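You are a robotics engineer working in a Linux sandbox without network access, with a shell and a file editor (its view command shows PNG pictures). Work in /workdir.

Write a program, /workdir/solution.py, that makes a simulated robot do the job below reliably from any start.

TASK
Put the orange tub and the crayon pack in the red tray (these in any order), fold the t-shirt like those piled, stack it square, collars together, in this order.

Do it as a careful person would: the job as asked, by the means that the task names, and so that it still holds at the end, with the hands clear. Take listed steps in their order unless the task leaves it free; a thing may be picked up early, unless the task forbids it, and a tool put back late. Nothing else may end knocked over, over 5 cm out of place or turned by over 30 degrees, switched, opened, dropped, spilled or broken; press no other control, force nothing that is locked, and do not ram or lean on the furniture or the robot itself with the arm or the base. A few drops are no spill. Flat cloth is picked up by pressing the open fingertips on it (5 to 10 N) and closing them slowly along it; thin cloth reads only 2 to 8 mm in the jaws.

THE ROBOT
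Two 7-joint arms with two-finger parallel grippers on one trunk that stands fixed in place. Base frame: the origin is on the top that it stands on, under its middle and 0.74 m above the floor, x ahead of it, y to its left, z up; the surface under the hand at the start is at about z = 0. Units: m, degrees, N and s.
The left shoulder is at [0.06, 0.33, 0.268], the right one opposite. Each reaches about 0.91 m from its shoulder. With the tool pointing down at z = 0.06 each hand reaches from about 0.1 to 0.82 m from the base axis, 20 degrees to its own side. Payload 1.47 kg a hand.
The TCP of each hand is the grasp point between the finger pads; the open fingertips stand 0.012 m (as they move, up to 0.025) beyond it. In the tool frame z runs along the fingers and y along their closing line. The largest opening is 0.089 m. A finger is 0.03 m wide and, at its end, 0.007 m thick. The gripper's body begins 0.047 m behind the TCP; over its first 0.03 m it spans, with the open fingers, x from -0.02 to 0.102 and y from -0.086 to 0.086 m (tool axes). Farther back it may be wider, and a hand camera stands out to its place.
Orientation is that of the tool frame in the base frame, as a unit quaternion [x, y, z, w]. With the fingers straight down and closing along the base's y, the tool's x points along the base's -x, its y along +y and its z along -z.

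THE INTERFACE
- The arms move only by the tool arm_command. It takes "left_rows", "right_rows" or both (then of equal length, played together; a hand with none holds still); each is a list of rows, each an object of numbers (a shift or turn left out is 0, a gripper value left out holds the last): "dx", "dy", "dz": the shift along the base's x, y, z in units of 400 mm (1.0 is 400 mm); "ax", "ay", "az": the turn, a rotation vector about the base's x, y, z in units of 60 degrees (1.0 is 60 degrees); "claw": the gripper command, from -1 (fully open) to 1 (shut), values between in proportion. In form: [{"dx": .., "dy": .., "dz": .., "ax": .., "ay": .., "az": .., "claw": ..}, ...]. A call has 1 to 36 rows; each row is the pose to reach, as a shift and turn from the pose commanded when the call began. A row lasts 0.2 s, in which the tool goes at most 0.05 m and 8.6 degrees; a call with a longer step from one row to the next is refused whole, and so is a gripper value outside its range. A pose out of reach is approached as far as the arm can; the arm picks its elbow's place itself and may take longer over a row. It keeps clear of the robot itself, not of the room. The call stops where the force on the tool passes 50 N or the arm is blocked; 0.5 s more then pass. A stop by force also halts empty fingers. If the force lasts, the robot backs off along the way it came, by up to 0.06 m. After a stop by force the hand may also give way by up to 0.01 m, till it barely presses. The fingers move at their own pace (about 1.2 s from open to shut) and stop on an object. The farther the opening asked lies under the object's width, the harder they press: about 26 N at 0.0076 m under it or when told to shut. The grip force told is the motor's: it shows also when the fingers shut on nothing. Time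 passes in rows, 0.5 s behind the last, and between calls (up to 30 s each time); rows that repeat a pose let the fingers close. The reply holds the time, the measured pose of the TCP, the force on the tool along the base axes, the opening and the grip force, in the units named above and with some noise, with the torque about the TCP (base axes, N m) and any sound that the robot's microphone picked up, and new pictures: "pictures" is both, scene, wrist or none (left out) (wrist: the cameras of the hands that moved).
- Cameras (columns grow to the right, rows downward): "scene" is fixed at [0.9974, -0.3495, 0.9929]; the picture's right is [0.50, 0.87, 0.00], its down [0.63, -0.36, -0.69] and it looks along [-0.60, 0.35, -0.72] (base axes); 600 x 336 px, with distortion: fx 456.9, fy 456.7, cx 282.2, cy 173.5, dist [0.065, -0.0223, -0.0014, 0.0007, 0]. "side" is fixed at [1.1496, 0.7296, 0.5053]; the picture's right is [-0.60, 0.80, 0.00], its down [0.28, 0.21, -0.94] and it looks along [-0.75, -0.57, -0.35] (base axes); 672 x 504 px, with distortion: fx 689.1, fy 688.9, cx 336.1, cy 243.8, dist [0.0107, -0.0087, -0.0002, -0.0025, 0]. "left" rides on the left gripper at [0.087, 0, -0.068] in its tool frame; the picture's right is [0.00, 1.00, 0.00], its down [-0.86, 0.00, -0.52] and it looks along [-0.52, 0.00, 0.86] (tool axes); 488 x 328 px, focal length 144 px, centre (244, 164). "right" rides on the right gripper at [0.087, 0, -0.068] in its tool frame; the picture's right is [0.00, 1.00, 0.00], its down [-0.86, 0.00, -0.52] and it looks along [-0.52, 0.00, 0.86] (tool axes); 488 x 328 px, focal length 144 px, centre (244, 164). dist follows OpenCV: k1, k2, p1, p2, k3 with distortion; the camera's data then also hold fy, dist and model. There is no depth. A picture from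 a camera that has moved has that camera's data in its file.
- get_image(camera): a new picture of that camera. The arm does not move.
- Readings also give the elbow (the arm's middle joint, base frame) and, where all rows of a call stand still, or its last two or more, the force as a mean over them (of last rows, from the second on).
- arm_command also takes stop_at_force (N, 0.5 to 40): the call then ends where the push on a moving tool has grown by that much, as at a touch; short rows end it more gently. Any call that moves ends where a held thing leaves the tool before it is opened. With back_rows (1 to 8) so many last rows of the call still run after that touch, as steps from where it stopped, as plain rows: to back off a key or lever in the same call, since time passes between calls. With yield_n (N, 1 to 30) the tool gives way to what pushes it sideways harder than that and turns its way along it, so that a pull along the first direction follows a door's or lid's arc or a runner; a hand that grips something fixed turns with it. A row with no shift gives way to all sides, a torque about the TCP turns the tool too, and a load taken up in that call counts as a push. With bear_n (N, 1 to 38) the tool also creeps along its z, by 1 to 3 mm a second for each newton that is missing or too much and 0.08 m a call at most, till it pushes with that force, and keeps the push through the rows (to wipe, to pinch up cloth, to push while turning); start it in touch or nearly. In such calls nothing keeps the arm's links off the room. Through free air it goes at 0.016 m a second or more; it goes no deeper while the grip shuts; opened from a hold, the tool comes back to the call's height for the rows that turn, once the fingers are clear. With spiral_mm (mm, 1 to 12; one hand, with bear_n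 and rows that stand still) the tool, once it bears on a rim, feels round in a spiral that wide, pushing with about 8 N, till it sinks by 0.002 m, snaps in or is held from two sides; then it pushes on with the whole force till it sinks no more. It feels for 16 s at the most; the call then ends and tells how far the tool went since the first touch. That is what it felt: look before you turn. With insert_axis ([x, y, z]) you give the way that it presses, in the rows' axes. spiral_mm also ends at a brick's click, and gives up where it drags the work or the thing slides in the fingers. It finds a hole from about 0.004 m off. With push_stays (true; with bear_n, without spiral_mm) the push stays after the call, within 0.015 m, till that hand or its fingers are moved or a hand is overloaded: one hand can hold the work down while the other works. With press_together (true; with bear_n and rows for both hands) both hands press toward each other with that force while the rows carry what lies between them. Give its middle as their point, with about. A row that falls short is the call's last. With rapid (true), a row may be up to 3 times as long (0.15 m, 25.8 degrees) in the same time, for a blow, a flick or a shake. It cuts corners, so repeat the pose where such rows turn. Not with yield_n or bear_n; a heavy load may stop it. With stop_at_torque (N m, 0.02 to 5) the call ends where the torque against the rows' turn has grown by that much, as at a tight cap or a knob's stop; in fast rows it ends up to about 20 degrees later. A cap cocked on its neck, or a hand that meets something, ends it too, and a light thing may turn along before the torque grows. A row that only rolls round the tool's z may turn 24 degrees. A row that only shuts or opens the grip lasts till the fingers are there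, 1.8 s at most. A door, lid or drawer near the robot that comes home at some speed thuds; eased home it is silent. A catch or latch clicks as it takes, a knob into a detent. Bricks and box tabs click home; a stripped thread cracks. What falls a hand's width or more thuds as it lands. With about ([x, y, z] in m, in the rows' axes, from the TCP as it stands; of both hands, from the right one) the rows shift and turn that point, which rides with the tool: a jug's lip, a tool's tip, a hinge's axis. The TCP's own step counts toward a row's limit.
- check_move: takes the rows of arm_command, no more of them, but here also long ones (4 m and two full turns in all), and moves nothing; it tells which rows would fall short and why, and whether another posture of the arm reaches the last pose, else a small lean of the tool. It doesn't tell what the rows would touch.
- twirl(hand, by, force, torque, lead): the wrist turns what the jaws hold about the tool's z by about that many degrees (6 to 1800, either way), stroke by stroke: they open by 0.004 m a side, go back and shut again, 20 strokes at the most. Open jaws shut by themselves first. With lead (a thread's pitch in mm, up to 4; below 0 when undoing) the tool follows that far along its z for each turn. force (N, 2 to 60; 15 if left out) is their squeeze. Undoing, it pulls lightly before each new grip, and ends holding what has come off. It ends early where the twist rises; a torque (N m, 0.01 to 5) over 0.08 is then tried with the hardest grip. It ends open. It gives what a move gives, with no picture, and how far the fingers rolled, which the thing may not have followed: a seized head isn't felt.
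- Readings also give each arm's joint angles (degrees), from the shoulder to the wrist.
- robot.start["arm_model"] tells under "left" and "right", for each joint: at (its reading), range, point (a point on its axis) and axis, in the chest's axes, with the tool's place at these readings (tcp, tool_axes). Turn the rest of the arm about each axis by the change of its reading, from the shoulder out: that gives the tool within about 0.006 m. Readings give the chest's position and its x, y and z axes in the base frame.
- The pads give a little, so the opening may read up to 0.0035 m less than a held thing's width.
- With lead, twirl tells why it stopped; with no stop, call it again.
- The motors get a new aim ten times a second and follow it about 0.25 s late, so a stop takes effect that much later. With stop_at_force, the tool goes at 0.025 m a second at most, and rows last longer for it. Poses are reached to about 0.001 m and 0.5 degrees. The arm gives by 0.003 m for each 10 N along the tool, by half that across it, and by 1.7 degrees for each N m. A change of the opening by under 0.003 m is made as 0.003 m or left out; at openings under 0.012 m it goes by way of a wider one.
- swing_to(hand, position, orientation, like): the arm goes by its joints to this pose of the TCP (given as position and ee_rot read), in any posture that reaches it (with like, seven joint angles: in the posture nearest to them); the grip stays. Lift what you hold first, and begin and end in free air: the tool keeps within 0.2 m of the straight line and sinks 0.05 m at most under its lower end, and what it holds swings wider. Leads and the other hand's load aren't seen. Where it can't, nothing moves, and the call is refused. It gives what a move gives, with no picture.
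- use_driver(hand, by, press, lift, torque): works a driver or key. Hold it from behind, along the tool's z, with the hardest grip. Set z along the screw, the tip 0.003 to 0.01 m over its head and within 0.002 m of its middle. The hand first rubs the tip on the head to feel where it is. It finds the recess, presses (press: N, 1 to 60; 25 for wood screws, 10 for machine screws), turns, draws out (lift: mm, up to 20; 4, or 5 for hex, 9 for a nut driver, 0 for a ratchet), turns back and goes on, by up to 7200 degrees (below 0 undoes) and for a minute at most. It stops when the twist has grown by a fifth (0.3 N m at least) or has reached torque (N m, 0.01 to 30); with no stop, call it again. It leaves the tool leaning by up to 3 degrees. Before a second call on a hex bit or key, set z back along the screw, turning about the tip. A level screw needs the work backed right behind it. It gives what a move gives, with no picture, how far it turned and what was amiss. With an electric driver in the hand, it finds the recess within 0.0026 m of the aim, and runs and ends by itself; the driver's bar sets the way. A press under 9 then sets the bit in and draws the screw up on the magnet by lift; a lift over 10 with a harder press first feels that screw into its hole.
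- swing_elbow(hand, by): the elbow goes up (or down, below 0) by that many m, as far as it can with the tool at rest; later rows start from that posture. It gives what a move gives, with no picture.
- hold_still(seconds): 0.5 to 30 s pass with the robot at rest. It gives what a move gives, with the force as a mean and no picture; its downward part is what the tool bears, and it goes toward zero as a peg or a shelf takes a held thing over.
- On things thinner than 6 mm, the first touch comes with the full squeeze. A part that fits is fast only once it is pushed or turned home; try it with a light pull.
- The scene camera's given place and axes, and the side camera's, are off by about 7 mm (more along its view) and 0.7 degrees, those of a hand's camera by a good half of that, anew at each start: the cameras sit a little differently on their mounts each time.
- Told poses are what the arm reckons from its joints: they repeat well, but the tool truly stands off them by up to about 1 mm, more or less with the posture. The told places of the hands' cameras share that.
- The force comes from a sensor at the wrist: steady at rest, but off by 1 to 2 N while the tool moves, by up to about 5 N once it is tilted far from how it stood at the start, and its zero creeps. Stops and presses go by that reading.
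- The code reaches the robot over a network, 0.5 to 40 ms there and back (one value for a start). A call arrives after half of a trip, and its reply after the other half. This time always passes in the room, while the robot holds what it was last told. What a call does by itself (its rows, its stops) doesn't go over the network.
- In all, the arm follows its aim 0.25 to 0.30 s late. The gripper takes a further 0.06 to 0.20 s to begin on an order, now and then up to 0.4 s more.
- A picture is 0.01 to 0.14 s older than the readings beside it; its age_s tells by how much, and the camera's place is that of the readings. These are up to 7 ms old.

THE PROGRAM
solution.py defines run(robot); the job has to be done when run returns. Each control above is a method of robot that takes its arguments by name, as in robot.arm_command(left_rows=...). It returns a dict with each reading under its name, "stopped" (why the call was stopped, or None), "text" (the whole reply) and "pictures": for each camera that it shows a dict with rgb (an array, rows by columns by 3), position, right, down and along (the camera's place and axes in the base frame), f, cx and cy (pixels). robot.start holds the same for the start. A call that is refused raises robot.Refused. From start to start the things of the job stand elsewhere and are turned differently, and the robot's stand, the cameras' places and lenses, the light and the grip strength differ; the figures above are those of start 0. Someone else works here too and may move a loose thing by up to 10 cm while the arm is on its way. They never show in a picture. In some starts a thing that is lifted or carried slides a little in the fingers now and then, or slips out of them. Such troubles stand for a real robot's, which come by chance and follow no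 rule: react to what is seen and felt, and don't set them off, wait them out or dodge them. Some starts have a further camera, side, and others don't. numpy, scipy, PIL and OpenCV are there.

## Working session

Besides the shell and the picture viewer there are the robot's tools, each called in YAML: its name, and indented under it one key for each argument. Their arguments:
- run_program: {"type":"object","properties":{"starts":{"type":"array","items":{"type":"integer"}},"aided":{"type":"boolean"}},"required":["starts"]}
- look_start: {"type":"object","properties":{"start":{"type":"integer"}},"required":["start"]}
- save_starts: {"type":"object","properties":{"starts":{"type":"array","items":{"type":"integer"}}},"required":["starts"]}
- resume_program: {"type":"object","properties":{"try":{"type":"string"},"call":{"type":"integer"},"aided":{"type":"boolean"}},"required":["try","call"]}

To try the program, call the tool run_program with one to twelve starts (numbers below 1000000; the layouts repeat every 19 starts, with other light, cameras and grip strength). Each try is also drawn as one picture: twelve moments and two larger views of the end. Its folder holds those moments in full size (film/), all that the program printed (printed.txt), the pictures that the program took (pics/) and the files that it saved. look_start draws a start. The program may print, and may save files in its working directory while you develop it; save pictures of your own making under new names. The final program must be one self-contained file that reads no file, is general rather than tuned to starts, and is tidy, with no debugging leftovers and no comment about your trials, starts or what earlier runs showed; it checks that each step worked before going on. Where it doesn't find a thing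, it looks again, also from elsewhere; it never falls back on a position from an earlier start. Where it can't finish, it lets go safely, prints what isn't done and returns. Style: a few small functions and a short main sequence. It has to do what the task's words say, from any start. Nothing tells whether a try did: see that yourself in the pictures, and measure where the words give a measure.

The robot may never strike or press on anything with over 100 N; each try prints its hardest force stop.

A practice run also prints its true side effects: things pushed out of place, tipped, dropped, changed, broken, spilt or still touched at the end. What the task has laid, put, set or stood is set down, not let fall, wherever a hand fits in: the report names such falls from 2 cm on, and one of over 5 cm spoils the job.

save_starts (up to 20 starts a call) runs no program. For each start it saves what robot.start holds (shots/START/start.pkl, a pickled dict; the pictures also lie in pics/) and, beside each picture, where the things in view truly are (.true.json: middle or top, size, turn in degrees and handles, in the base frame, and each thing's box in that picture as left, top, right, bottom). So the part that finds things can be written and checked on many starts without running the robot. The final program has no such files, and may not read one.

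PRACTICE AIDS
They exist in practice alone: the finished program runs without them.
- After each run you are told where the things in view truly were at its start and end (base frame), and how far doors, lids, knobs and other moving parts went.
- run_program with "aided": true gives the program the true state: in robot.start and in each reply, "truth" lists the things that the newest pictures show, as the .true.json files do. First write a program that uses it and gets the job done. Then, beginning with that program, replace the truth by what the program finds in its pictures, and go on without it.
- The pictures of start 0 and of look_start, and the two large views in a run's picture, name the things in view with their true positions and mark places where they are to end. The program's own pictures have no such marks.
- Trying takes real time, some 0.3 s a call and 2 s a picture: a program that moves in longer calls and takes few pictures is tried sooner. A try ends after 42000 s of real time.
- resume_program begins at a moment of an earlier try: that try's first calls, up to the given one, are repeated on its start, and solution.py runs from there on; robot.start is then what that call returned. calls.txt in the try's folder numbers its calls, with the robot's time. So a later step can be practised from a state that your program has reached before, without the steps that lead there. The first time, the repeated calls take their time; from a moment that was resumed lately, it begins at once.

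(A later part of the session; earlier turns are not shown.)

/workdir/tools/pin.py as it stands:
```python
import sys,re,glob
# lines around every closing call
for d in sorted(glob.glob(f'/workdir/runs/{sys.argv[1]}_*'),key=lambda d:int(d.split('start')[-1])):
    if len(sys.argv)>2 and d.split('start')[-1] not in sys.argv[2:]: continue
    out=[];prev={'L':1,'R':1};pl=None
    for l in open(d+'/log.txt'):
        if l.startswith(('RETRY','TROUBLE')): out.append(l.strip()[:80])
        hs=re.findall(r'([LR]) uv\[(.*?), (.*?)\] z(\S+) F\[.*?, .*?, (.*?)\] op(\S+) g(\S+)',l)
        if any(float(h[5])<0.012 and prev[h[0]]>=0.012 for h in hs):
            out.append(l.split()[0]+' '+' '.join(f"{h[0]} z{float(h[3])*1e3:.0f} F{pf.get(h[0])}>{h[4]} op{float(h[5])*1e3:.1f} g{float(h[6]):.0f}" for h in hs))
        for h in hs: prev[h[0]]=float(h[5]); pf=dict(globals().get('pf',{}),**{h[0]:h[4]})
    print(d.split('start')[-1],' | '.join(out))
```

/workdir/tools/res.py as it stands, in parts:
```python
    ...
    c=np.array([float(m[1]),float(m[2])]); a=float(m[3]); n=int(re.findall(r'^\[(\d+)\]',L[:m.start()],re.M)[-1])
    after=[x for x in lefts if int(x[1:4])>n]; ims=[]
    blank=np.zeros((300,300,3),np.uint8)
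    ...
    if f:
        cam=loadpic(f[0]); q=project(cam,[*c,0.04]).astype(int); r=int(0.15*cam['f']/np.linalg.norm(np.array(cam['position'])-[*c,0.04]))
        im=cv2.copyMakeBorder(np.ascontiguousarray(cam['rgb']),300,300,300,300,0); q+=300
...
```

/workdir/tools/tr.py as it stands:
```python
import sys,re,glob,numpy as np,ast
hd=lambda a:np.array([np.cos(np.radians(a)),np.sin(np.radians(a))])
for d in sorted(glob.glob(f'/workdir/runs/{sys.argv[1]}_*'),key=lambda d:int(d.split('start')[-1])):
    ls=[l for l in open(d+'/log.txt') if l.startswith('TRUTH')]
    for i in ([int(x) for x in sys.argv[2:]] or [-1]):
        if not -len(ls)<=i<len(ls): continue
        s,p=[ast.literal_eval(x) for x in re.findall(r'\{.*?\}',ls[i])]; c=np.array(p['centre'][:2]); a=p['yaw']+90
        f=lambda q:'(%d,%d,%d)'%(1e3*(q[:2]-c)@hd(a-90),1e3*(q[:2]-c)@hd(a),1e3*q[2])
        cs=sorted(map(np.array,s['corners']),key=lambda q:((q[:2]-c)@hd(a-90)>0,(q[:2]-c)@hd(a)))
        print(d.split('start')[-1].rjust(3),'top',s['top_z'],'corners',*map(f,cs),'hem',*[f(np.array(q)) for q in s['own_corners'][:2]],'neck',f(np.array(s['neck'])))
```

run_program:
  starts: [0,14,5,1,4,6,8,9,10,11,12,13]
  aided: true

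```text
start 0: the program ran to its end; ended at 198 s after 129 calls; force stops 0; side effects: none; picture: runs/020_start0/film.png
truly, at the start (base frame, m): orange tub middle [0.47, 0.014, 0.021], turned 41.0 degrees; odds tray top [0.156, 0.085, 0.004], turned 135.0 degrees; crayon pack middle [0.232, -0.11, 0.011], turned -89.0 degrees; blue t-shirt middle [0.452, 0.326, 0.002], its own corners (two of the hem, then the upper outer ends) [[0.498, 0.045, 0.002], [0.733, 0.28, 0.002], [0.549, 0.586, 0.003], [0.192, 0.229, 0.003]], the middle of its top edge [0.308, 0.47, 0.002], 100% lying open; red tray middle [0.156, 0.085, 0.015], turned 135.0 degrees
truly, at the end (base frame, m): orange tub middle [0.124, 0.116, 0.025], turned 41.0 degrees; odds tray top [0.156, 0.085, 0.004], turned 135.0 degrees; crayon pack middle [0.182, 0.057, 0.015], turned -45.0 degrees; blue t-shirt middle [0.731, 0.633, 0.052], its own corners (two of the hem, then the upper outer ends) [[0.66, 0.669, 0.043], [0.687, 0.71, 0.043], [0.675, 0.627, 0.051], [0.735, 0.687, 0.043]], the middle of its top edge [0.64, 0.707, 0.043], 29% lying open; folded blue t-shirt middle [0.725, 0.638, 0.031], turned 48.0 degrees; folded blue t-shirt middle [0.717, 0.65, 0.01], turned 47.0 degrees; red tray middle [0.156, 0.085, 0.015], turned 135.0 degrees

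start 14: the program ran to its end; ended at 193 s after 129 calls; force stops 0; side effects: none; picture: runs/020_start14/film.png
truly, at the start (base frame, m): orange tub middle [0.338, 0.065, 0.021], turned 19.0 degrees; odds tray top [0.156, 0.085, 0.004], turned 135.0 degrees; crayon pack middle [0.236, -0.082, 0.011], turned 170.0 degrees; blue t-shirt middle [0.452, 0.326, 0.002], its own corners (two of the hem, then the upper outer ends) [[0.498, 0.045, 0.002], [0.733, 0.28, 0.002], [0.549, 0.586, 0.003], [0.192, 0.229, 0.003]], the middle of its top edge [0.308, 0.47, 0.002], 100% lying open; red tray middle [0.156, 0.085, 0.015], turned 135.0 degrees
truly, at the end (base frame, m): orange tub middle [0.124, 0.118, 0.025], turned 19.0 degrees; odds tray top [0.156, 0.086, 0.004], turned 135.0 degrees; crayon pack middle [0.181, 0.058, 0.015], turned 135.0 degrees; blue t-shirt middle [0.742, 0.597, 0.052], its own corners (two of the hem, then the upper outer ends) [[0.661, 0.651, 0.043], [0.677, 0.669, 0.043], [0.69, 0.571, 0.051], [0.749, 0.655, 0.043]], the middle of its top edge [0.655, 0.67, 0.055], 28% lying open; folded blue t-shirt middle [0.731, 0.6, 0.031], turned 50.0 degrees; folded blue t-shirt middle [0.723, 0.61, 0.01], turned 48.0 degrees; red tray middle [0.156, 0.086, 0.015], turned 135.0 degrees

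start 5: the program ran to its end; ended at 202 s after 128 calls; force stops 0; side effects: none; picture: runs/020_start5/film.png
truly, at the start (base frame, m): orange tub middle [0.314, 0.127, 0.021], turned 100.0 degrees; odds tray top [0.156, 0.085, 0.004], turned 135.0 degrees; crayon pack middle [0.254, -0.128, 0.011], turned 96.0 degrees; blue t-shirt middle [0.452, 0.326, 0.002], its own corners (two of the hem, then the upper outer ends) [[0.498, 0.045, 0.002], [0.733, 0.28, 0.002], [0.549, 0.586, 0.003], [0.192, 0.229, 0.003]], the middle of its top edge [0.308, 0.47, 0.002], 100% lying open; red tray middle [0.156, 0.085, 0.015], turned 135.0 degrees; folded blue t-shirt middle [0.75, 0.562, 0.031], turned 54.0 degrees
truly, at the end (base frame, m): orange tub middle [0.123, 0.116, 0.025], turned 100.0 degrees; odds tray top [0.156, 0.086, 0.004], turned 135.0 degrees; crayon pack middle [0.181, 0.058, 0.015], turned 135.0 degrees; blue t-shirt middle [0.756, 0.56, 0.053], its own corners (two of the hem, then the upper outer ends) [[0.683, 0.608, 0.043], [0.71, 0.633, 0.043], [0.702, 0.535, 0.051], [0.761, 0.626, 0.043]], the middle of its top edge [0.666, 0.63, 0.043], 28% lying open; folded blue t-shirt middle [0.746, 0.563, 0.031], turned 53.0 degrees; folded blue t-shirt middle [0.735, 0.572, 0.01], turned 52.0 degrees; red tray middle [0.156, 0.086, 0.015], turned 135.0 degrees

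start 1: the program ran to its end; ended at 216 s after 133 calls; force stops 0; side effects: none; picture: runs/020_start1/film.png
truly, at the start (base frame, m): orange tub middle [0.369, 0.062, 0.021], turned -66.0 degrees; odds tray top [0.156, 0.085, 0.004], turned 135.0 degrees; crayon pack middle [0.093, -0.078, 0.011], turned -64.0 degrees; blue t-shirt middle [0.452, 0.326, 0.002], its own corners (two of the hem, then the upper outer ends) [[0.498, 0.045, 0.002], [0.733, 0.28, 0.002], [0.549, 0.586, 0.003], [0.192, 0.229, 0.003]], the middle of its top edge [0.308, 0.47, 0.002], 100% lying open; folded blue t-shirt middle [0.787, 0.526, 0.031], turned 15.0 degrees; folded blue t-shirt middle [0.79, 0.534, 0.01], turned 12.0 degrees
truly, at the end (base frame, m): orange tub middle [0.123, 0.119, 0.025], turned -66.0 degrees; crayon pack middle [0.179, 0.06, 0.015], turned -45.0 degrees; blue t-shirt middle [0.794, 0.518, 0.052], its own corners (two of the hem, then the upper outer ends) [[0.76, 0.603, 0.043], [0.783, 0.598, 0.044], [0.737, 0.542, 0.051], [0.841, 0.569, 0.043]], the middle of its top edge [0.754, 0.628, 0.043], 29% lying open; folded blue t-shirt middle [0.788, 0.525, 0.031], turned 14.0 degrees; folded blue t-shirt middle [0.786, 0.532, 0.01], turned 14.0 degrees; red tray middle [0.156, 0.086, 0.015], turned 135.0 degrees

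start 4: the program ran to its end; ended at 191 s after 125 calls; force stops 0; side effects: none; picture: runs/020_start4/film.png
truly, at the start (base frame, m): orange tub middle [0.258, -0.052, 0.021], turned 13.0 degrees; odds tray top [0.156, 0.085, 0.004], turned 135.0 degrees; crayon pack middle [0.137, -0.093, 0.011], turned 145.0 degrees; blue t-shirt middle [0.42, 0.321, 0.002], its own corners (two of the hem, then the upper outer ends) [[0.474, 0.041, 0.002], [0.702, 0.283, 0.002], [0.51, 0.583, 0.003], [0.163, 0.216, 0.003]], the middle of its top edge [0.272, 0.46, 0.002], 100% lying open; red tray middle [0.156, 0.085, 0.015], turned 135.0 degrees
truly, at the end (base frame, m): orange tub middle [0.124, 0.117, 0.025], turned 14.0 degrees; odds tray top [0.156, 0.086, 0.004], turned 135.0 degrees; crayon pack middle [0.18, 0.061, 0.015], turned 135.0 degrees; blue t-shirt middle [0.784, 0.531, 0.052], its own corners (two of the hem, then the upper outer ends) [[0.708, 0.559, 0.045], [0.726, 0.599, 0.045], [0.728, 0.517, 0.054], [0.774, 0.585, 0.043]], the middle of its top edge [0.679, 0.585, 0.043], 30% lying open; folded blue t-shirt middle [0.772, 0.541, 0.031], turned 60.0 degrees; folded blue t-shirt middle [0.76, 0.549, 0.01], turned 58.0 degrees; red tray middle [0.156, 0.086, 0.015], turned 135.0 degrees

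start 6: the program ran to its end; ended at 200 s after 129 calls; force stops 0; side effects: none; picture: runs/020_start6/film.png
truly, at the start (base frame, m): orange tub middle [0.282, 0.012, 0.021], turned 17.0 degrees; odds tray top [0.156, 0.085, 0.004], turned 135.0 degrees; crayon pack middle [0.42, 0.053, 0.011], turned -31.0 degrees; blue t-shirt middle [0.452, 0.326, 0.002], its own corners (two of the hem, then the upper outer ends) [[0.498, 0.045, 0.002], [0.733, 0.28, 0.002], [0.549, 0.586, 0.003], [0.192, 0.229, 0.003]], the middle of its top edge [0.308, 0.47, 0.002], 100% lying open; folded blue t-shirt middle [0.721, 0.635, 0.031], turned 46.0 degrees; folded blue t-shirt middle [0.719, 0.648, 0.01], turned 43.0 degrees; red tray middle [0.156, 0.085, 0.015], turned 135.0 degrees
truly, at the end (base frame, m): orange tub middle [0.125, 0.116, 0.025], turned 17.0 degrees; odds tray top [0.156, 0.086, 0.004], turned 135.0 degrees; crayon pack middle [0.182, 0.058, 0.015], turned -45.0 degrees; blue t-shirt middle [0.734, 0.629, 0.052], its own corners (two of the hem, then the upper outer ends) [[0.664, 0.691, 0.043], [0.683, 0.71, 0.044], [0.675, 0.616, 0.051], [0.748, 0.694, 0.043]], the middle of its top edge [0.651, 0.705, 0.044], 27% lying open; folded blue t-shirt middle [0.723, 0.634, 0.031], turned 45.0 degrees; folded blue t-shirt middle [0.711, 0.642, 0.01], turned 47.0 degrees; red tray middle [0.156, 0.086, 0.015], turned 135.0 degrees

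start 8: the program ran to its end; ended at 193 s after 125 calls; force stops 0; side effects: none; picture: runs/020_start8/film.png
truly, at the start (base frame, m): orange tub middle [0.401, 0.014, 0.021], turned -92.0 degrees; odds tray top [0.156, 0.085, 0.004], turned 135.0 degrees; crayon pack middle [0.309, -0.066, 0.011], turned -31.0 degrees; blue t-shirt middle [0.452, 0.326, 0.002], its own corners (two of the hem, then the upper outer ends) [[0.498, 0.045, 0.002], [0.733, 0.28, 0.002], [0.549, 0.586, 0.003], [0.192, 0.229, 0.003]], the middle of its top edge [0.308, 0.47, 0.002], 100% lying open
truly, at the end (base frame, m): orange tub middle [0.12, 0.12, 0.025], turned -92.0 degrees; odds tray top [0.156, 0.086, 0.004], turned 135.0 degrees; crayon pack middle [0.18, 0.058, 0.015], turned -45.0 degrees; blue t-shirt middle [0.811, 0.539, 0.053], its own corners (two of the hem, then the upper outer ends) [[0.723, 0.564, 0.043], [0.735, 0.601, 0.043], [0.77, 0.508, 0.051], [0.798, 0.583, 0.043]], the middle of its top edge [0.713, 0.593, 0.048], 29% lying open; folded blue t-shirt middle [0.798, 0.542, 0.031], turned 63.0 degrees; folded blue t-shirt middle [0.789, 0.551, 0.01], turned 62.0 degrees; red tray middle [0.156, 0.086, 0.015], turned 135.0 degrees

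start 9: the program ran to its end; ended at 200 s after 125 calls; force stops 0; side effects: none; picture: runs/020_start9/film.png
truly, at the start (base frame, m): orange tub middle [0.425, -0.014, 0.021], turned 84.0 degrees; odds tray top [0.156, 0.085, 0.004], turned 135.0 degrees; crayon pack middle [0.122, -0.103, 0.011], turned 119.0 degrees; blue t-shirt middle [0.455, 0.283, 0.002], its own corners (two of the hem, then the upper outer ends) [[0.504, 0.002, 0.002], [0.737, 0.24, 0.002], [0.55, 0.543, 0.003], [0.197, 0.183, 0.003]], the middle of its top edge [0.31, 0.425, 0.002], 100% lying open; folded blue t-shirt middle [0.71, 0.609, 0.031], turned 25.0 degrees; folded blue t-shirt middle [0.712, 0.619, 0.01], turned 22.0 degrees; red tray middle [0.156, 0.085, 0.015], turned 135.0 degrees
truly, at the end (base frame, m): orange tub middle [0.124, 0.116, 0.025], turned 84.0 degrees; odds tray top [0.156, 0.086, 0.004], turned 135.0 degrees; crayon pack middle [0.178, 0.058, 0.015], turned 135.0 degrees; blue t-shirt middle [0.721, 0.607, 0.052], its own corners (two of the hem, then the upper outer ends) [[0.657, 0.674, 0.043], [0.688, 0.697, 0.043], [0.666, 0.607, 0.051], [0.731, 0.647, 0.043]], the middle of its top edge [0.683, 0.715, 0.048], 29% lying open; folded blue t-shirt middle [0.71, 0.612, 0.031], turned 25.0 degrees; folded blue t-shirt middle [0.71, 0.622, 0.01], turned 24.0 degrees; red tray middle [0.156, 0.086, 0.015], turned 135.0 degrees

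start 10: the program ran to its end; ended at 158 s after 123 calls; force stops 0; side effects: none; picture: runs/020_start10/film.png
truly, at the start (base frame, m): orange tub middle [0.356, -0.005, 0.021], turned -144.0 degrees; odds tray top [0.156, 0.085, 0.004], turned 135.0 degrees; crayon pack middle [0.257, -0.129, 0.011], turned 19.0 degrees; blue t-shirt middle [0.456, 0.276, 0.002], its own corners (two of the hem, then the upper outer ends) [[0.505, -0.005, 0.002], [0.738, 0.232, 0.002], [0.552, 0.536, 0.003], [0.198, 0.176, 0.003]], the middle of its top edge [0.312, 0.418, 0.002], 100% lying open; red tray middle [0.156, 0.085, 0.015], turned 135.0 degrees
truly, at the end (base frame, m): orange tub middle [0.124, 0.121, 0.025], turned -143.0 degrees; crayon pack middle [0.182, 0.059, 0.015], turned -44.0 degrees; blue t-shirt middle [0.749, 0.405, 0.014], its own corners (two of the hem, then the upper outer ends) [[0.626, 0.31, 0.002], [0.712, 0.518, 0.002], [0.773, 0.489, 0.001], [0.646, 0.218, 0.001]], the middle of its top edge [0.656, 0.477, 0.006], 39% lying open; folded blue t-shirt middle [0.788, 0.589, 0.031], turned 75.0 degrees; folded blue t-shirt middle [0.782, 0.597, 0.01], turned 71.0 degrees; red tray middle [0.156, 0.085, 0.015], turned 135.0 degrees
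Not done: folding the shirt onto its pile (no folded shirt in sight).
Not done: putting the pile back (no folded shirt in sight).

start 11: the program ran to its end; ended at 189 s after 125 calls; force stops 0; side effects: none; picture: runs/020_start11/film.png
truly, at the start (base frame, m): orange tub middle [0.248, 0.146, 0.021], turned -84.0 degrees; odds tray top [0.156, 0.085, 0.004], turned 135.0 degrees; crayon pack middle [0.305, 0.015, 0.011], turned -71.0 degrees; blue t-shirt middle [0.452, 0.326, 0.002], its own corners (two of the hem, then the upper outer ends) [[0.498, 0.045, 0.002], [0.733, 0.28, 0.002], [0.549, 0.586, 0.003], [0.192, 0.229, 0.003]], the middle of its top edge [0.308, 0.47, 0.002], 100% lying open; red tray middle [0.156, 0.085, 0.015], turned 135.0 degrees
truly, at the end (base frame, m): orange tub middle [0.123, 0.12, 0.025], turned -160.0 degrees; odds tray top [0.156, 0.086, 0.004], turned 135.0 degrees; crayon pack middle [0.184, 0.056, 0.015], turned -46.0 degrees; blue t-shirt middle [0.768, 0.596, 0.053], its own corners (two of the hem, then the upper outer ends) [[0.707, 0.64, 0.045], [0.73, 0.676, 0.043], [0.709, 0.6, 0.051], [0.776, 0.656, 0.043]], the middle of its top edge [0.684, 0.679, 0.043], 30% lying open; folded blue t-shirt middle [0.759, 0.602, 0.031], turned 41.0 degrees; folded blue t-shirt middle [0.758, 0.616, 0.01], turned 40.0 degrees; red tray middle [0.156, 0.086, 0.015], turned 135.0 degrees

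start 12: the program ran to its end; ended at 194 s after 130 calls; force stops 0; side effects: none; picture: runs/020_start12/film.png
truly, at the start (base frame, m): orange tub middle [0.305, 0.022, 0.021], turned -84.0 degrees; odds tray top [0.156, 0.085, 0.004], turned 135.0 degrees; crayon pack middle [0.261, -0.091, 0.011], turned 120.0 degrees; blue t-shirt middle [0.452, 0.308, 0.002], its own corners (two of the hem, then the upper outer ends) [[0.5, 0.027, 0.002], [0.733, 0.264, 0.002], [0.547, 0.568, 0.003], [0.193, 0.208, 0.003]], the middle of its top edge [0.307, 0.45, 0.002], 100% lying open; red tray middle [0.156, 0.085, 0.015], turned 135.0 degrees
truly, at the end (base frame, m): orange tub middle [0.121, 0.115, 0.025], turned -84.0 degrees; odds tray top [0.156, 0.086, 0.004], turned 135.0 degrees; crayon pack middle [0.182, 0.055, 0.015], turned 135.0 degrees; blue t-shirt middle [0.804, 0.56, 0.052], its own corners (two of the hem, then the upper outer ends) [[0.703, 0.548, 0.043], [0.726, 0.615, 0.043], [0.766, 0.533, 0.051], [0.76, 0.595, 0.043]], the middle of its top edge [0.706, 0.609, 0.048], 30% lying open; folded blue t-shirt middle [0.8, 0.566, 0.031], turned 71.0 degrees; folded blue t-shirt middle [0.792, 0.576, 0.01], turned 69.0 degrees; red tray middle [0.156, 0.086, 0.015], turned 135.0 degrees

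start 13: the program ran to its end; ended at 193 s after 129 calls; force stops 0; side effects: none; picture: runs/020_start13/film.png
truly, at the start (base frame, m): orange tub middle [0.197, -0.147, 0.021], turned 19.0 degrees; odds tray top [0.156, 0.085, 0.004], turned 135.0 degrees; crayon pack middle [0.304, -0.073, 0.011], turned -173.0 degrees; blue t-shirt middle [0.446, 0.309, 0.002], its own corners (two of the hem, then the upper outer ends) [[0.491, 0.028, 0.002], [0.727, 0.262, 0.002], [0.544, 0.568, 0.003], [0.186, 0.213, 0.003]], the middle of its top edge [0.303, 0.453, 0.002], 100% lying open; folded blue t-shirt middle [0.788, 0.498, 0.031], turned 50.0 degrees; folded blue t-shirt middle [0.781, 0.511, 0.01], turned 47.0 degrees
truly, at the end (base frame, m): orange tub middle [0.124, 0.117, 0.025], turned 18.0 degrees; odds tray top [0.156, 0.086, 0.004], turned 135.0 degrees; crayon pack middle [0.18, 0.057, 0.015], turned 134.0 degrees; blue t-shirt middle [0.799, 0.498, 0.052], its own corners (two of the hem, then the upper outer ends) [[0.727, 0.543, 0.043], [0.737, 0.56, 0.043], [0.746, 0.481, 0.051], [0.806, 0.549, 0.043]], the middle of its top edge [0.718, 0.575, 0.044], 28% lying open; folded blue t-shirt middle [0.783, 0.502, 0.031], turned 49.0 degrees; folded blue t-shirt middle [0.774, 0.514, 0.01], turned 47.0 degrees; red tray middle [0.156, 0.086, 0.015], turned 135.0 degrees
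```

```bash
cd /workdir; awk '/SEE open/{f=1} f' runs/020_start10/log.txt | cut -c1-250 | sed -n 1,60p
```

```text
SEE open_shirt [-0.0335, 0.182] 135.6 [0.5102, 0.4453]
[34] t=51.5 7s L uv[0.114, 0.17] z0.1277 F[0.3, 0.1, 0.2] op0.0888 g0.0 eL[-0.18, 0.43] q[-4, 15, 0, 114, 0, 49, 41] 
[35] t=54.0 5s R uv[-0.178, 0.167] z0.1264 F[0.0, 0.3, 0.4] op0.0296 g0.0  
[36] get_image right
moved False
[37] t=55.6 3s L uv[0.113, 0.17] z0.0411 F[-0.1, -0.1, -0.1] op0.03 g0.0 R uv[-0.18, 0.167] z0.0426 F[0.0, -0.1, -0.1] op0.0296 g0.2 eL[-0.15, 0.4] q[-3, 24, 0, 117, 0, 37, 42] 
[38] t=56.4 9s L uv[0.114, 0.169] z0.0275 F[0.3, 0.2, 2.8] op0.0304 g0.1 R uv[-0.179, 0.167] z0.0274 F[0.2, 0.0, 0.5] op0.0296 g0.2 eL[-0.14, 0.39] q[-4, 26, 0, 117, 0, 36, 41] 
[39] t=57.2 28s L uv[0.114, 0.169] z0.0273 F[0.1, 0.4, 5.2] op0.0304 g0.5 R uv[-0.179, 0.167] z0.0271 F[-0.1, -0.2, 3.9] op0.0296 g0.2 eL[-0.14, 0.39] q[-3, 26, 0, 117, 0, 35, 41] 
[40] t=58.0 30s R uv[-0.179, 0.167] z0.027 F[-0.5, -0.9, 6.4] op0.0296 g0.5  
[41] t=60.4 110s L uv[0.115, 0.168] z0.0269 F[-0.1, -0.2, 8.6] op0.004 g27.9 R uv[-0.177, 0.168] z0.0268 F[0.9, 0.8, 6.7] op0.004 g28.0 eL[-0.14, 0.39] q[-3, 26, 0, 117, 0, 35, 42] 
[42] t=61.5 105s L uv[0.112, 0.172] z0.062 F[-0.1, 0.1, -0.2] op0.0036 g28.3 R uv[-0.181, 0.168] z0.0621 F[0.5, 0.1, -0.2] op0.0036 g28.0 eL[-0.15, 0.41] q[-3, 22, 0, 117, 0, 40, 41] 
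[43] t=66.5 463s L uv[-0.189, 0.164] z0.3351 F[-0.7, -0.6, -0.1] op0.0036 g27.3 R uv[-0.491, 0.163] z0.3344 F[1.0, 0.9, -0.3] op0.0036 g27.5 eL[-0.33, 0.57] q[12, -24, 15, 122, 6, 81, 69] 
[44] t=69.5 237s L uv[-0.189, -0.029] z0.0361 F[-0.6, -0.4, 0.3] op0.0036 g27.7 R uv[-0.49, -0.028] z0.0362 F[0.5, 0.4, 0.5] op0.0036 g27.9 eL[-0.2, 0.33] q[19, 31, 18, 109, -14, 41, 90] 
[45] t=70.7 57s L uv[-0.189, -0.028] z0.036 F[-0.1, 0.1, 0.2] op0.0196 g0.0 R uv[-0.491, -0.028] z0.0361 F[0.1, 0.0, 0.1] op0.0196 g0.0 eL[-0.2, 0.33] q[19, 31, 18, 109, -14, 41, 90] 
[46] t=71.8 24s L uv[-0.19, -0.029] z0.0963 F[0.0, 0.4, -0.1] op0.0196 g0.1 R uv[-0.491, -0.028] z0.0963 F[-0.3, -0.5, 0.1] op0.0196 g0.0 eL[-0.21, 0.35] q[18, 24, 19, 108, -11, 48, 88] 
[47] t=72.8 3s L uv[-0.19, -0.028] z0.1396 F[0.2, 0.3, -0.2] op0.0196 g0.0 R uv[-0.49, -0.028] z0.1402 F[0.2, 0.0, 0.0] op0.0196 g0.0 eL[-0.22, 0.37] q[17, 20, 20, 106, -9, 54, 87] 
[48] t=75.8 8s L uv[0.12, 0.219] z0.2198 F[0.0, 0.2, 0.1] op0.0196 g0.1 eL[-0.21, 0.47] q[-8, 4, 0, 113, 0, 62, 11] 
[49] t=79.0 8s R uv[-0.34, 0.016] z0.3057 F[0.1, -0.3, 0.0] op0.0888 g0.1  
[50] get_image right
SEE halved_shirt [-0.3373, 0.0704] 134.5 [0.4128, 0.2239]
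[51] t=80.6 4s L uv[0.12, 0.22] z0.2197 F[0.0, 0.3, 0.0] op0.0196 g0.1 R uv[-0.34, 0.016] z0.3057 F[0.2, -0.2, 0.0] op0.0888 g0.0 eL[-0.21, 0.47] q[-8, 4, 0, 113, 0, 62, 11] 
[52] t=82.8 6s R uv[-0.536, -0.048] z0.2494 F[0.0, -0.1, 0.2] op0.0888 g0.0  
[53] t=84.3 4s L uv[0.26, 0.205] z0.2078 F[0.0, -0.2, -0.3] op0.0196 g0.0 eL[-0.15, 0.48] q[-45, 16, 34, 113, -39, 30, 50] 
[54] t=85.8 3s L uv[0.26, 0.205] z0.2074 F[-0.2, -0.3, -0.1] op0.0888 g0.1 eL[-0.15, 0.48] q[-45, 16, 33, 112, -40, 30, 51] 
[55] get_image left
SEE folded_shirt [0.4018, 0.1587] 161.0 [0.1791, 0.2203]
[56] t=86.7 2s L uv[0.26, 0.205] z0.2074 F[-0.2, 0.1, -0.3] op0.0888 g0.1 R uv[-0.536, -0.048] z0.2499 F[0.1, -0.1, 0.2] op0.0888 g0.1 eL[-0.15, 0.48] q[-45, 16, 33, 112, -40, 30, 51] 
[57] t=87.5 2s R uv[-0.536, -0.047] z0.2496 F[0.2, -0.3, 0.1] op0.0888 g0.0  
[58] t=89.0 4s L uv[0.332, 0.174] z0.2075 F[-0.1, -0.1, -0.1] op0.0888 g0.0 eL[-0.12, 0.41] q[-9, 27, -5, 94, -16, 31, 33] 
[59] t=90.0 2s L uv[0.331, 0.173] z0.2075 F[0.1, -0.4, -0.3] op0.0888 g0.1 eL[-0.12, 0.41] q[-9, 27, -4, 94, -16, 30, 33] 
[60] get_image left
SEE folded_shirt [0.4024, 0.1559] 161.0 [0.1795, 0.2167]
[61] t=91.6 4s L uv[0.398, 0.158] z0.0845 F[0.0, -0.4, -0.8] op0.08 g0.1 eL[-0.03, 0.4] q[-20, 53, 5, 69, -7, 36, 7] 
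[62] t=93.4 7s L uv[0.399, 0.158] z0.0615 F[0.0, 0.1, -0.4] op0.08 g0.2 eL[-0.03, 0.39] q[-20, 55, 4, 69, -8, 33, 7] stopped in row 4 (left hand): the force on the tool changed by as much as was asked; the commanded pose now lies on the row's line
[63] t=94.4 4s L uv[0.399, 0.157] z0.0567 F[-1.7, -0.1, 6.7] op0.0808 g2.9 eL[-0.03, 0.39] q[-20, 55, 4, 69, -8, 32, 8] 
[64] t=95.8 9s L uv[0.356, 0.151] z0.0584 F[-1.4, 0.3, 2.2] op0.08 g1.0 eL[-0.05, 0.4] q[-19, 48, 4, 83, -9, 26, 8] stopped in row 3 (left hand): the held thing left the tool; the commanded pose is now the measured one
[65] t=97.0 5s L uv[0.356, 0.152] z0.1201 F[0.0, -0.3, -0.6] op0.08 g0.1 eL[-0.06, 0.4] q[-19, 42, 5, 82, -8, 33, 7] 
[66] t=97.9 3s L uv[0.357, 0.151] z0.1404 F[0.2, -0.1, 0.1] op0.08 g0.1 R uv[-0.536, -0.047] z0.2497 F[0.2, -0.3, 0.1] op0.0888 g0.1 eL[-0.07, 0.41] q[-19, 40, 5, 81, -7, 35, 7] 
[67] t=98.7 1s R uv[-0.536, -0.047] z0.2497 F[0.0, -0.3, 0.2] op0.0888 g0.1  
[68] t=100.9 5s L uv[-0.07, 0.115] z0.2074 F[0.0, 0.1, -0.6] op0.08 g0.0 eL[-0.31, 0.51] q[-1, -13, 27, 139, -31, 41, 83] 
[69] t=101.9 3s L uv[-0.069, 0.114] z0.2076 F[-0.1, -0.3, -0.2] op0.0888 g0.1 eL[-0.31, 0.51] q[-1, -12, 27, 139, -31, 41, 83] 
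[70] get_image left
[71] t=103.0 2s L uv[-0.11, 0.145] z0.2374 F[0.1, -0.2, -0.1] op0.0888 g0.0 eL[-0.34, 0.56] q[4, -24, 27, 143, -22, 47, 78] 
[72] t=103.9 2s L uv[-0.109, 0.144] z0.2377 F[0.0, 0.1, -0.3] op0.0888 g0.0 eL[-0.34, 0.55] q[4, -24, 26, 143, -21, 47, 78] 
[73] get_image left
[74] t=105.1 2s L uv[-0.029, 0.115] z0.2075 F[0.1, -0.3, -0.2] op0.0888 g0.1 eL[-0.3, 0.49] q[-13, -10, 34, 137, -30, 38, 77] 
[75] t=106.1 2s L uv[-0.03, 0.115] z0.2076 F[-0.2, -0.3, -0.3] op0.0888 g0.1 eL[-0.3, 0.49] q[-13, -10, 34, 137, -30, 38, 77] 
[76] get_image left
[77] t=107.4 2s L uv[-0.07, 0.195] z0.2279 F[0.2, -0.3, -0.3] op0.0888 g0.1 eL[-0.34, 0.59] q[11, -30, 11, 151, -28, 44, 75] 
[78] t=108.4 2s L uv[-0.07, 0.195] z0.227 F[0.4, -0.5, -0.4] op0.0888 g0.1 eL[-0.34, 0.59] q[11, -29, 11, 151, -28, 44, 75] 
[79] get_image left
[80] t=109.9 3s L uv[-0.07, 0.075] z0.2073 F[0.2, -0.3, -0.2] op0.0888 g0.0 eL[-0.28, 0.48] q[-15, -5, 43, 131, -34, 43, 86] 
[81] t=110.9 2s L uv[-0.069, 0.075] z0.2082 F[0.2, -0.3, -0.4] op0.0888 g0.1 eL[-0.28, 0.48] q[-15, -5, 43, 131, -34, 44, 86] 
[82] get_image left
[83] t=111.7 1s L uv[-0.069, 0.075] z0.2081 F[0.1, -0.4, -0.3] op0.0888 g0.1 R uv[-0.536, -0.047] z0.2497 F[0.0, -0.3, 0.3] op0.0888 g0.0 eL[-0.28, 0.48] q[-15, -5, 43, 131, -34, 44, 86] 
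[84] t=112.5 2s L uv[-0.069, 0.075] z0.2081 F[0.0, -0.2, -0.2] op0.0888 g0.0 R uv[-0.536, -0.047] z0.2497 F[0.0, -0.3, 0.4] op0.0888 g0.1 eL[-0.28, 0.48] q[-15, -5, 43, 131, -34, 44, 86] 
[85] t=113.3 1s R uv[-0.536, -0.048] z0.2511 F[-0.1, -0.3, 0.3] op0.0888 g0.0  
[86] t=114.3 2s L uv[-0.07, 0.115] z0.2072 F[0.2, -0.2, -0.3] op0.0888 g0.0 eL[-0.31, 0.51] q[-5, -13, 31, 139, -30, 41, 82] 
[87] t=115.3 2s L uv[-0.07, 0.115] z0.2082 F[0.0, -0.3, -0.1] op0.0888 g0.0 eL[-0.31, 0.51] q[-5, -13, 31, 139, -29, 40, 82] 
[88] get_image left
```

View /workdir/runs/020_start10/film.png

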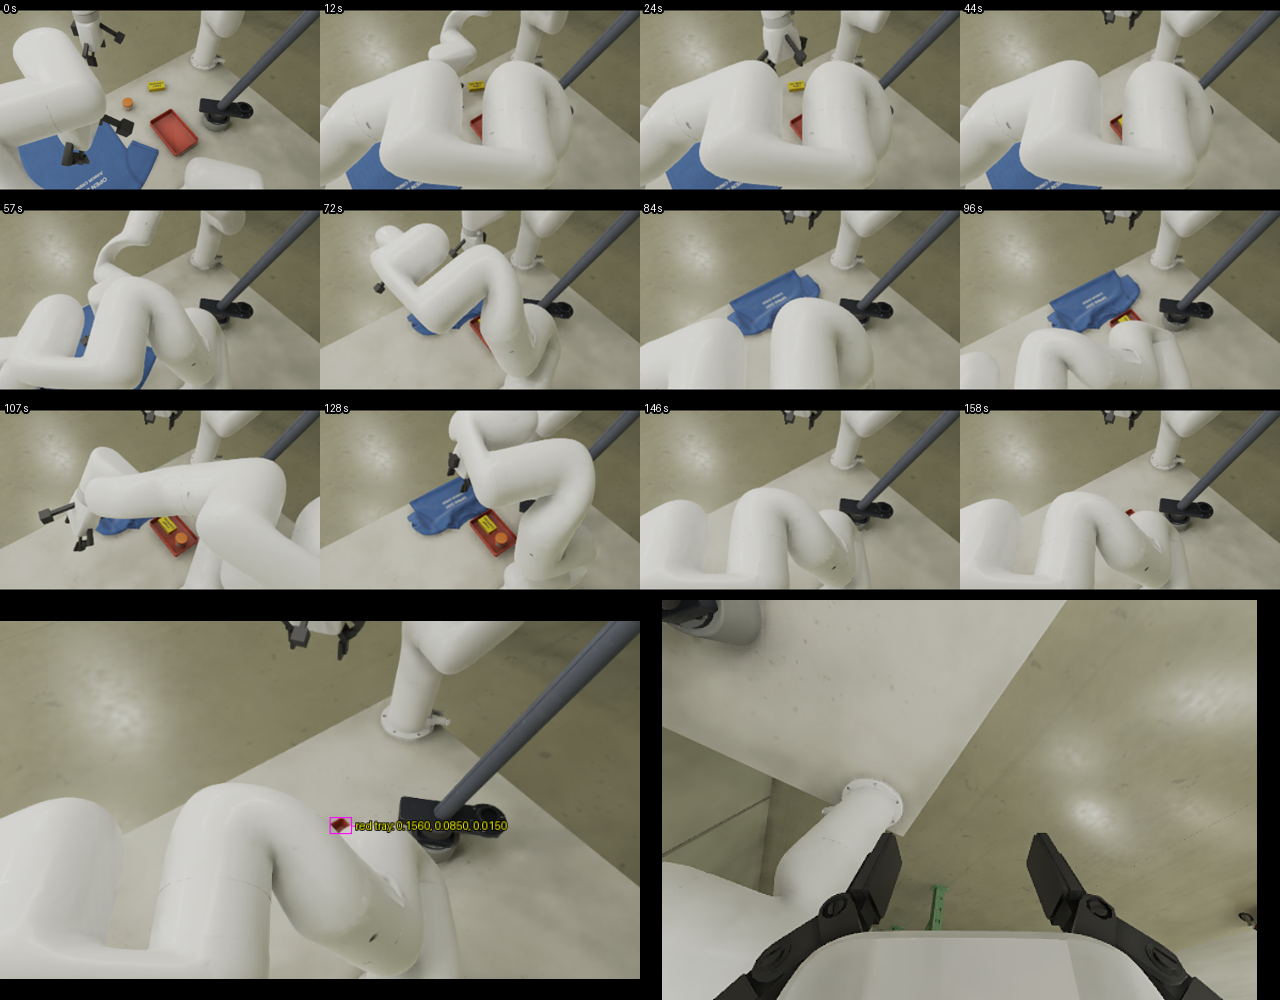

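```bash
cd /workdir && grep -n "SEE\|get_image" runs/020_start10/log.txt | tail -16 | cut -c1-120; python3 tools/tr.py 020 0 1; grep -h "held thing" runs/0[12]*/log.txt | wc -l; python3 tools/pin.py 020 | cut -c1-220;  sed -i 's/after=\[x for x in lefts if int(x\[1:4\])>n\]; ims=\[\]/after=[x for x in lefts if int(x[1:4])>n]; after=after[:1]+after[-1:]; ims=[]/; s/cam=loadpic(f\[0\])/f=[x for x in f if x[-8:]==f[0][-8:]]; cam=loadpic(f[-1])/' tools/res.py; python3 tools/res.py 020
```

```text
89:[70] get_image left
92:[73] get_image left
95:[76] get_image left
98:[79] get_image left
101:[82] get_image left
107:[88] get_image left
110:[91] get_image left
113:[94] get_image left
116:[97] get_image left
119:[100] get_image left
120:SEE folded_shirt [-0.2085, 0.0641] 223.1 [0.1905, 0.1763]
131:[110] get_image left
134:[113] get_image left
137:[116] get_image left
140:[119] get_image left
143:[122] get_image left
  0 top 0.087 corners (-79,-110,72) (-101,101,52) (87,-105,66) (85,107,64) hem (-21,70,43) (27,77,43) neck (-4,110,43)
  0 top 0.072 corners (-74,-116,62) (-102,99,53) (87,-105,66) (85,107,63) hem (-21,70,43) (27,77,43) neck (-6,110,43)
  1 top 0.073 corners (-76,-108,57) (-93,104,52) (86,-107,56) (87,103,64) hem (-9,82,43) (11,72,45) neck (-5,108,43)
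  1 top 0.069 corners (-77,-108,53) (-96,101,52) (88,-108,60) (86,101,65) hem (-9,82,43) (12,71,44) neck (-7,107,43)
  4 top 0.081 corners (-79,-118,64) (-103,92,45) (85,-108,57) (81,101,59) hem (-17,65,45) (24,70,45) neck (-9,104,43)
  4 top 0.072 corners (-82,-117,57) (-104,90,45) (85,-108,58) (79,101,58) hem (-19,65,45) (24,70,45) neck (-11,103,43)
  5 top 0.084 corners (-68,-105,68) (-88,98,50) (85,-114,50) (89,98,65) hem (-1,77,43) (33,70,43) neck (6,104,43)
  5 top 0.075 corners (-72,-106,59) (-90,97,48) (86,-113,45) (90,97,64) hem (-2,77,43) (34,70,43) neck (5,104,43)
  6 top 0.078 corners (-71,-115,70) (-91,99,55) (84,-106,64) (90,93,61) hem (-3,84,43) (21,83,45) neck (-3,102,45)
  6 top 0.071 corners (-82,-105,57) (-93,97,51) (82,-113,56) (91,91,61) hem (-4,83,43) (21,82,44) neck (-2,101,44)
  8 top 0.083 corners (-86,-96,63) (-101,89,51) (88,-103,58) (88,96,62) hem (-16,77,43) (21,83,43) neck (4,99,51)
  8 top 0.074 corners (-89,-94,55) (-103,87,49) (89,-103,58) (87,96,63) hem (-16,77,43) (21,83,43) neck (3,99,50)
  9 top 0.082 corners (-70,-110,69) (-97,89,50) (97,-100,64) (90,101,57) hem (-26,80,43) (11,87,43) neck (15,106,49)
  9 top 0.074 corners (-73,-108,62) (-99,87,50) (97,-100,64) (90,101,57) hem (-26,79,43) (11,87,43) neck (14,105,49)
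 10 top 0.033 corners (-567,37,18) (-871,170,19) (-483,176,10) (-824,330,16) hem (-792,336,2) (-499,198,2) neck (-634,287,2)
 11 top 0.081 corners (-82,-113,65) (-104,97,46) (88,-100,67) (85,105,67) hem (-15,64,45) (24,76,43) neck (-5,109,43)
 11 top 0.074 corners (-87,-111,56) (-107,95,46) (88,-100,68) (83,105,67) hem (-15,64,45) (23,76,43) neck (-7,107,43)
 12 top 0.077 corners (-83,-104,62) (-91,100,57) (82,-113,66) (92,91,58) hem (-46,86,43) (22,84,43) neck (13,102,48)
 12 top 0.071 corners (-83,-103,56) (-97,97,53) (80,-111,66) (93,91,57) hem (-48,84,43) (22,84,43) neck (9,101,48)
 13 top 0.08 corners (-79,-115,67) (-83,94,55) (95,-104,48) (87,96,61) hem (-5,69,43) (13,72,43) neck (13,97,44)
 13 top 0.07 corners (-82,-113,62) (-86,90,56) (88,-111,60) (87,96,61) hem (-6,70,43) (12,73,43) neck (12,98,44)
 14 top 0.078 corners (-83,-97,53) (-93,94,53) (86,-106,62) (86,97,64) hem (-8,87,43) (15,87,43) neck (3,105,56)
 14 top 0.068 corners (-77,-104,61) (-94,91,54) (88,-105,54) (86,96,64) hem (-9,86,43) (16,86,43) neck (2,103,55)
43
0 [43] L z28 F5.7>7.8 op4.4 g26 R z27 F4.7>8.9 op4.0 g26 | [85] L z30 F6.8>8.5 op6.8 g17 R z30 F5.7>7.9 op7.2 g12
1 [40] L z27 F4.7>7.5 op3.9 g27 R z28 F4.9>8.7 op2.3 g27 | [45] R z28 F4.9>8.9 op4.8 g6 | [86] L z31 F7.0>7.6 op6.4 g23 R z31 F4.5>8.4 op7.6 g17
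4 [40] L z28 F5.6>6.9 op4.5 g27 R z28 F5.4>7.7 op4.5 g28 | [81] L z30 F8.9>10.2 op5.8 g17 R z31 F4.3>7.9 op6.7 g20
5 [40] L z28 F6.5>7.4 op4.1 g8 R z27 F4.9>7.4 op4.3 g9 | [81] L z32 F7.1>5.3 op7.2 g10 R z30 F4.7>8.8 op6.5 g14
6 [40] L z26 F4.4>8.2 op3.5 g27 R z27 F4.3>7.4 op3.8 g27 | [82] L z31 F7.3>7.9 op7.3 g11 R z30 F6.4>9.0 op6.6 g15
8 [40] L z27 F5.4>8.0 op4.6 g17 R z27 F5.0>8.2 op3.8 g27 | [81] L z31 F8.6>5.4 op6.6 g10 R z30 F4.3>7.7 op7.7 g21
9 [40] L z28 F5.2>7.3 op4.3 g8 R z27 F4.9>9.2 op4.3 g9 | [81] L z32 F7.2>7.7 op7.2 g24 R z30 F5.9>8.5 op6.8 g23
10 [41] L z27 F5.2>8.6 op4.0 g28 R z27 F6.4>6.7 op4.0 g28
11 [40] L z27 F4.9>7.1 op3.2 g24 R z27 F5.0>6.5 op4.0 g24 | [81] L z30 F4.5>6.2 op6.8 g10 R z30 F5.1>8.0 op6.8 g18
12 [40] L z27 F5.0>8.1 op4.0 g21 R z28 F5.1>7.4 op4.8 g6 | [81] L z32 F6.8>8.6 op5.6 g14 R z30 F4.8>7.4 op7.2 g15 | [86] L z32 F4.6>9.5 op6.7 g14
13 [40] L z27 F4.6>8.7 op4.4 g22 R z27 F4.5>8.4 op4.4 g21 | [82] L z32 F7.1>7.8 op7.7 g20 R z30 F5.4>8.1 op7.3 g20
14 [40] L z27 F5.0>8.7 op4.0 g28 R z27 F4.4>8.4 op3.6 g28 | [81] L z31 F5.7>8.3 op7.2 g12 R z31 F4.0>8.5 op7.2 g16
/workdir/runs/020_start10 no work
```

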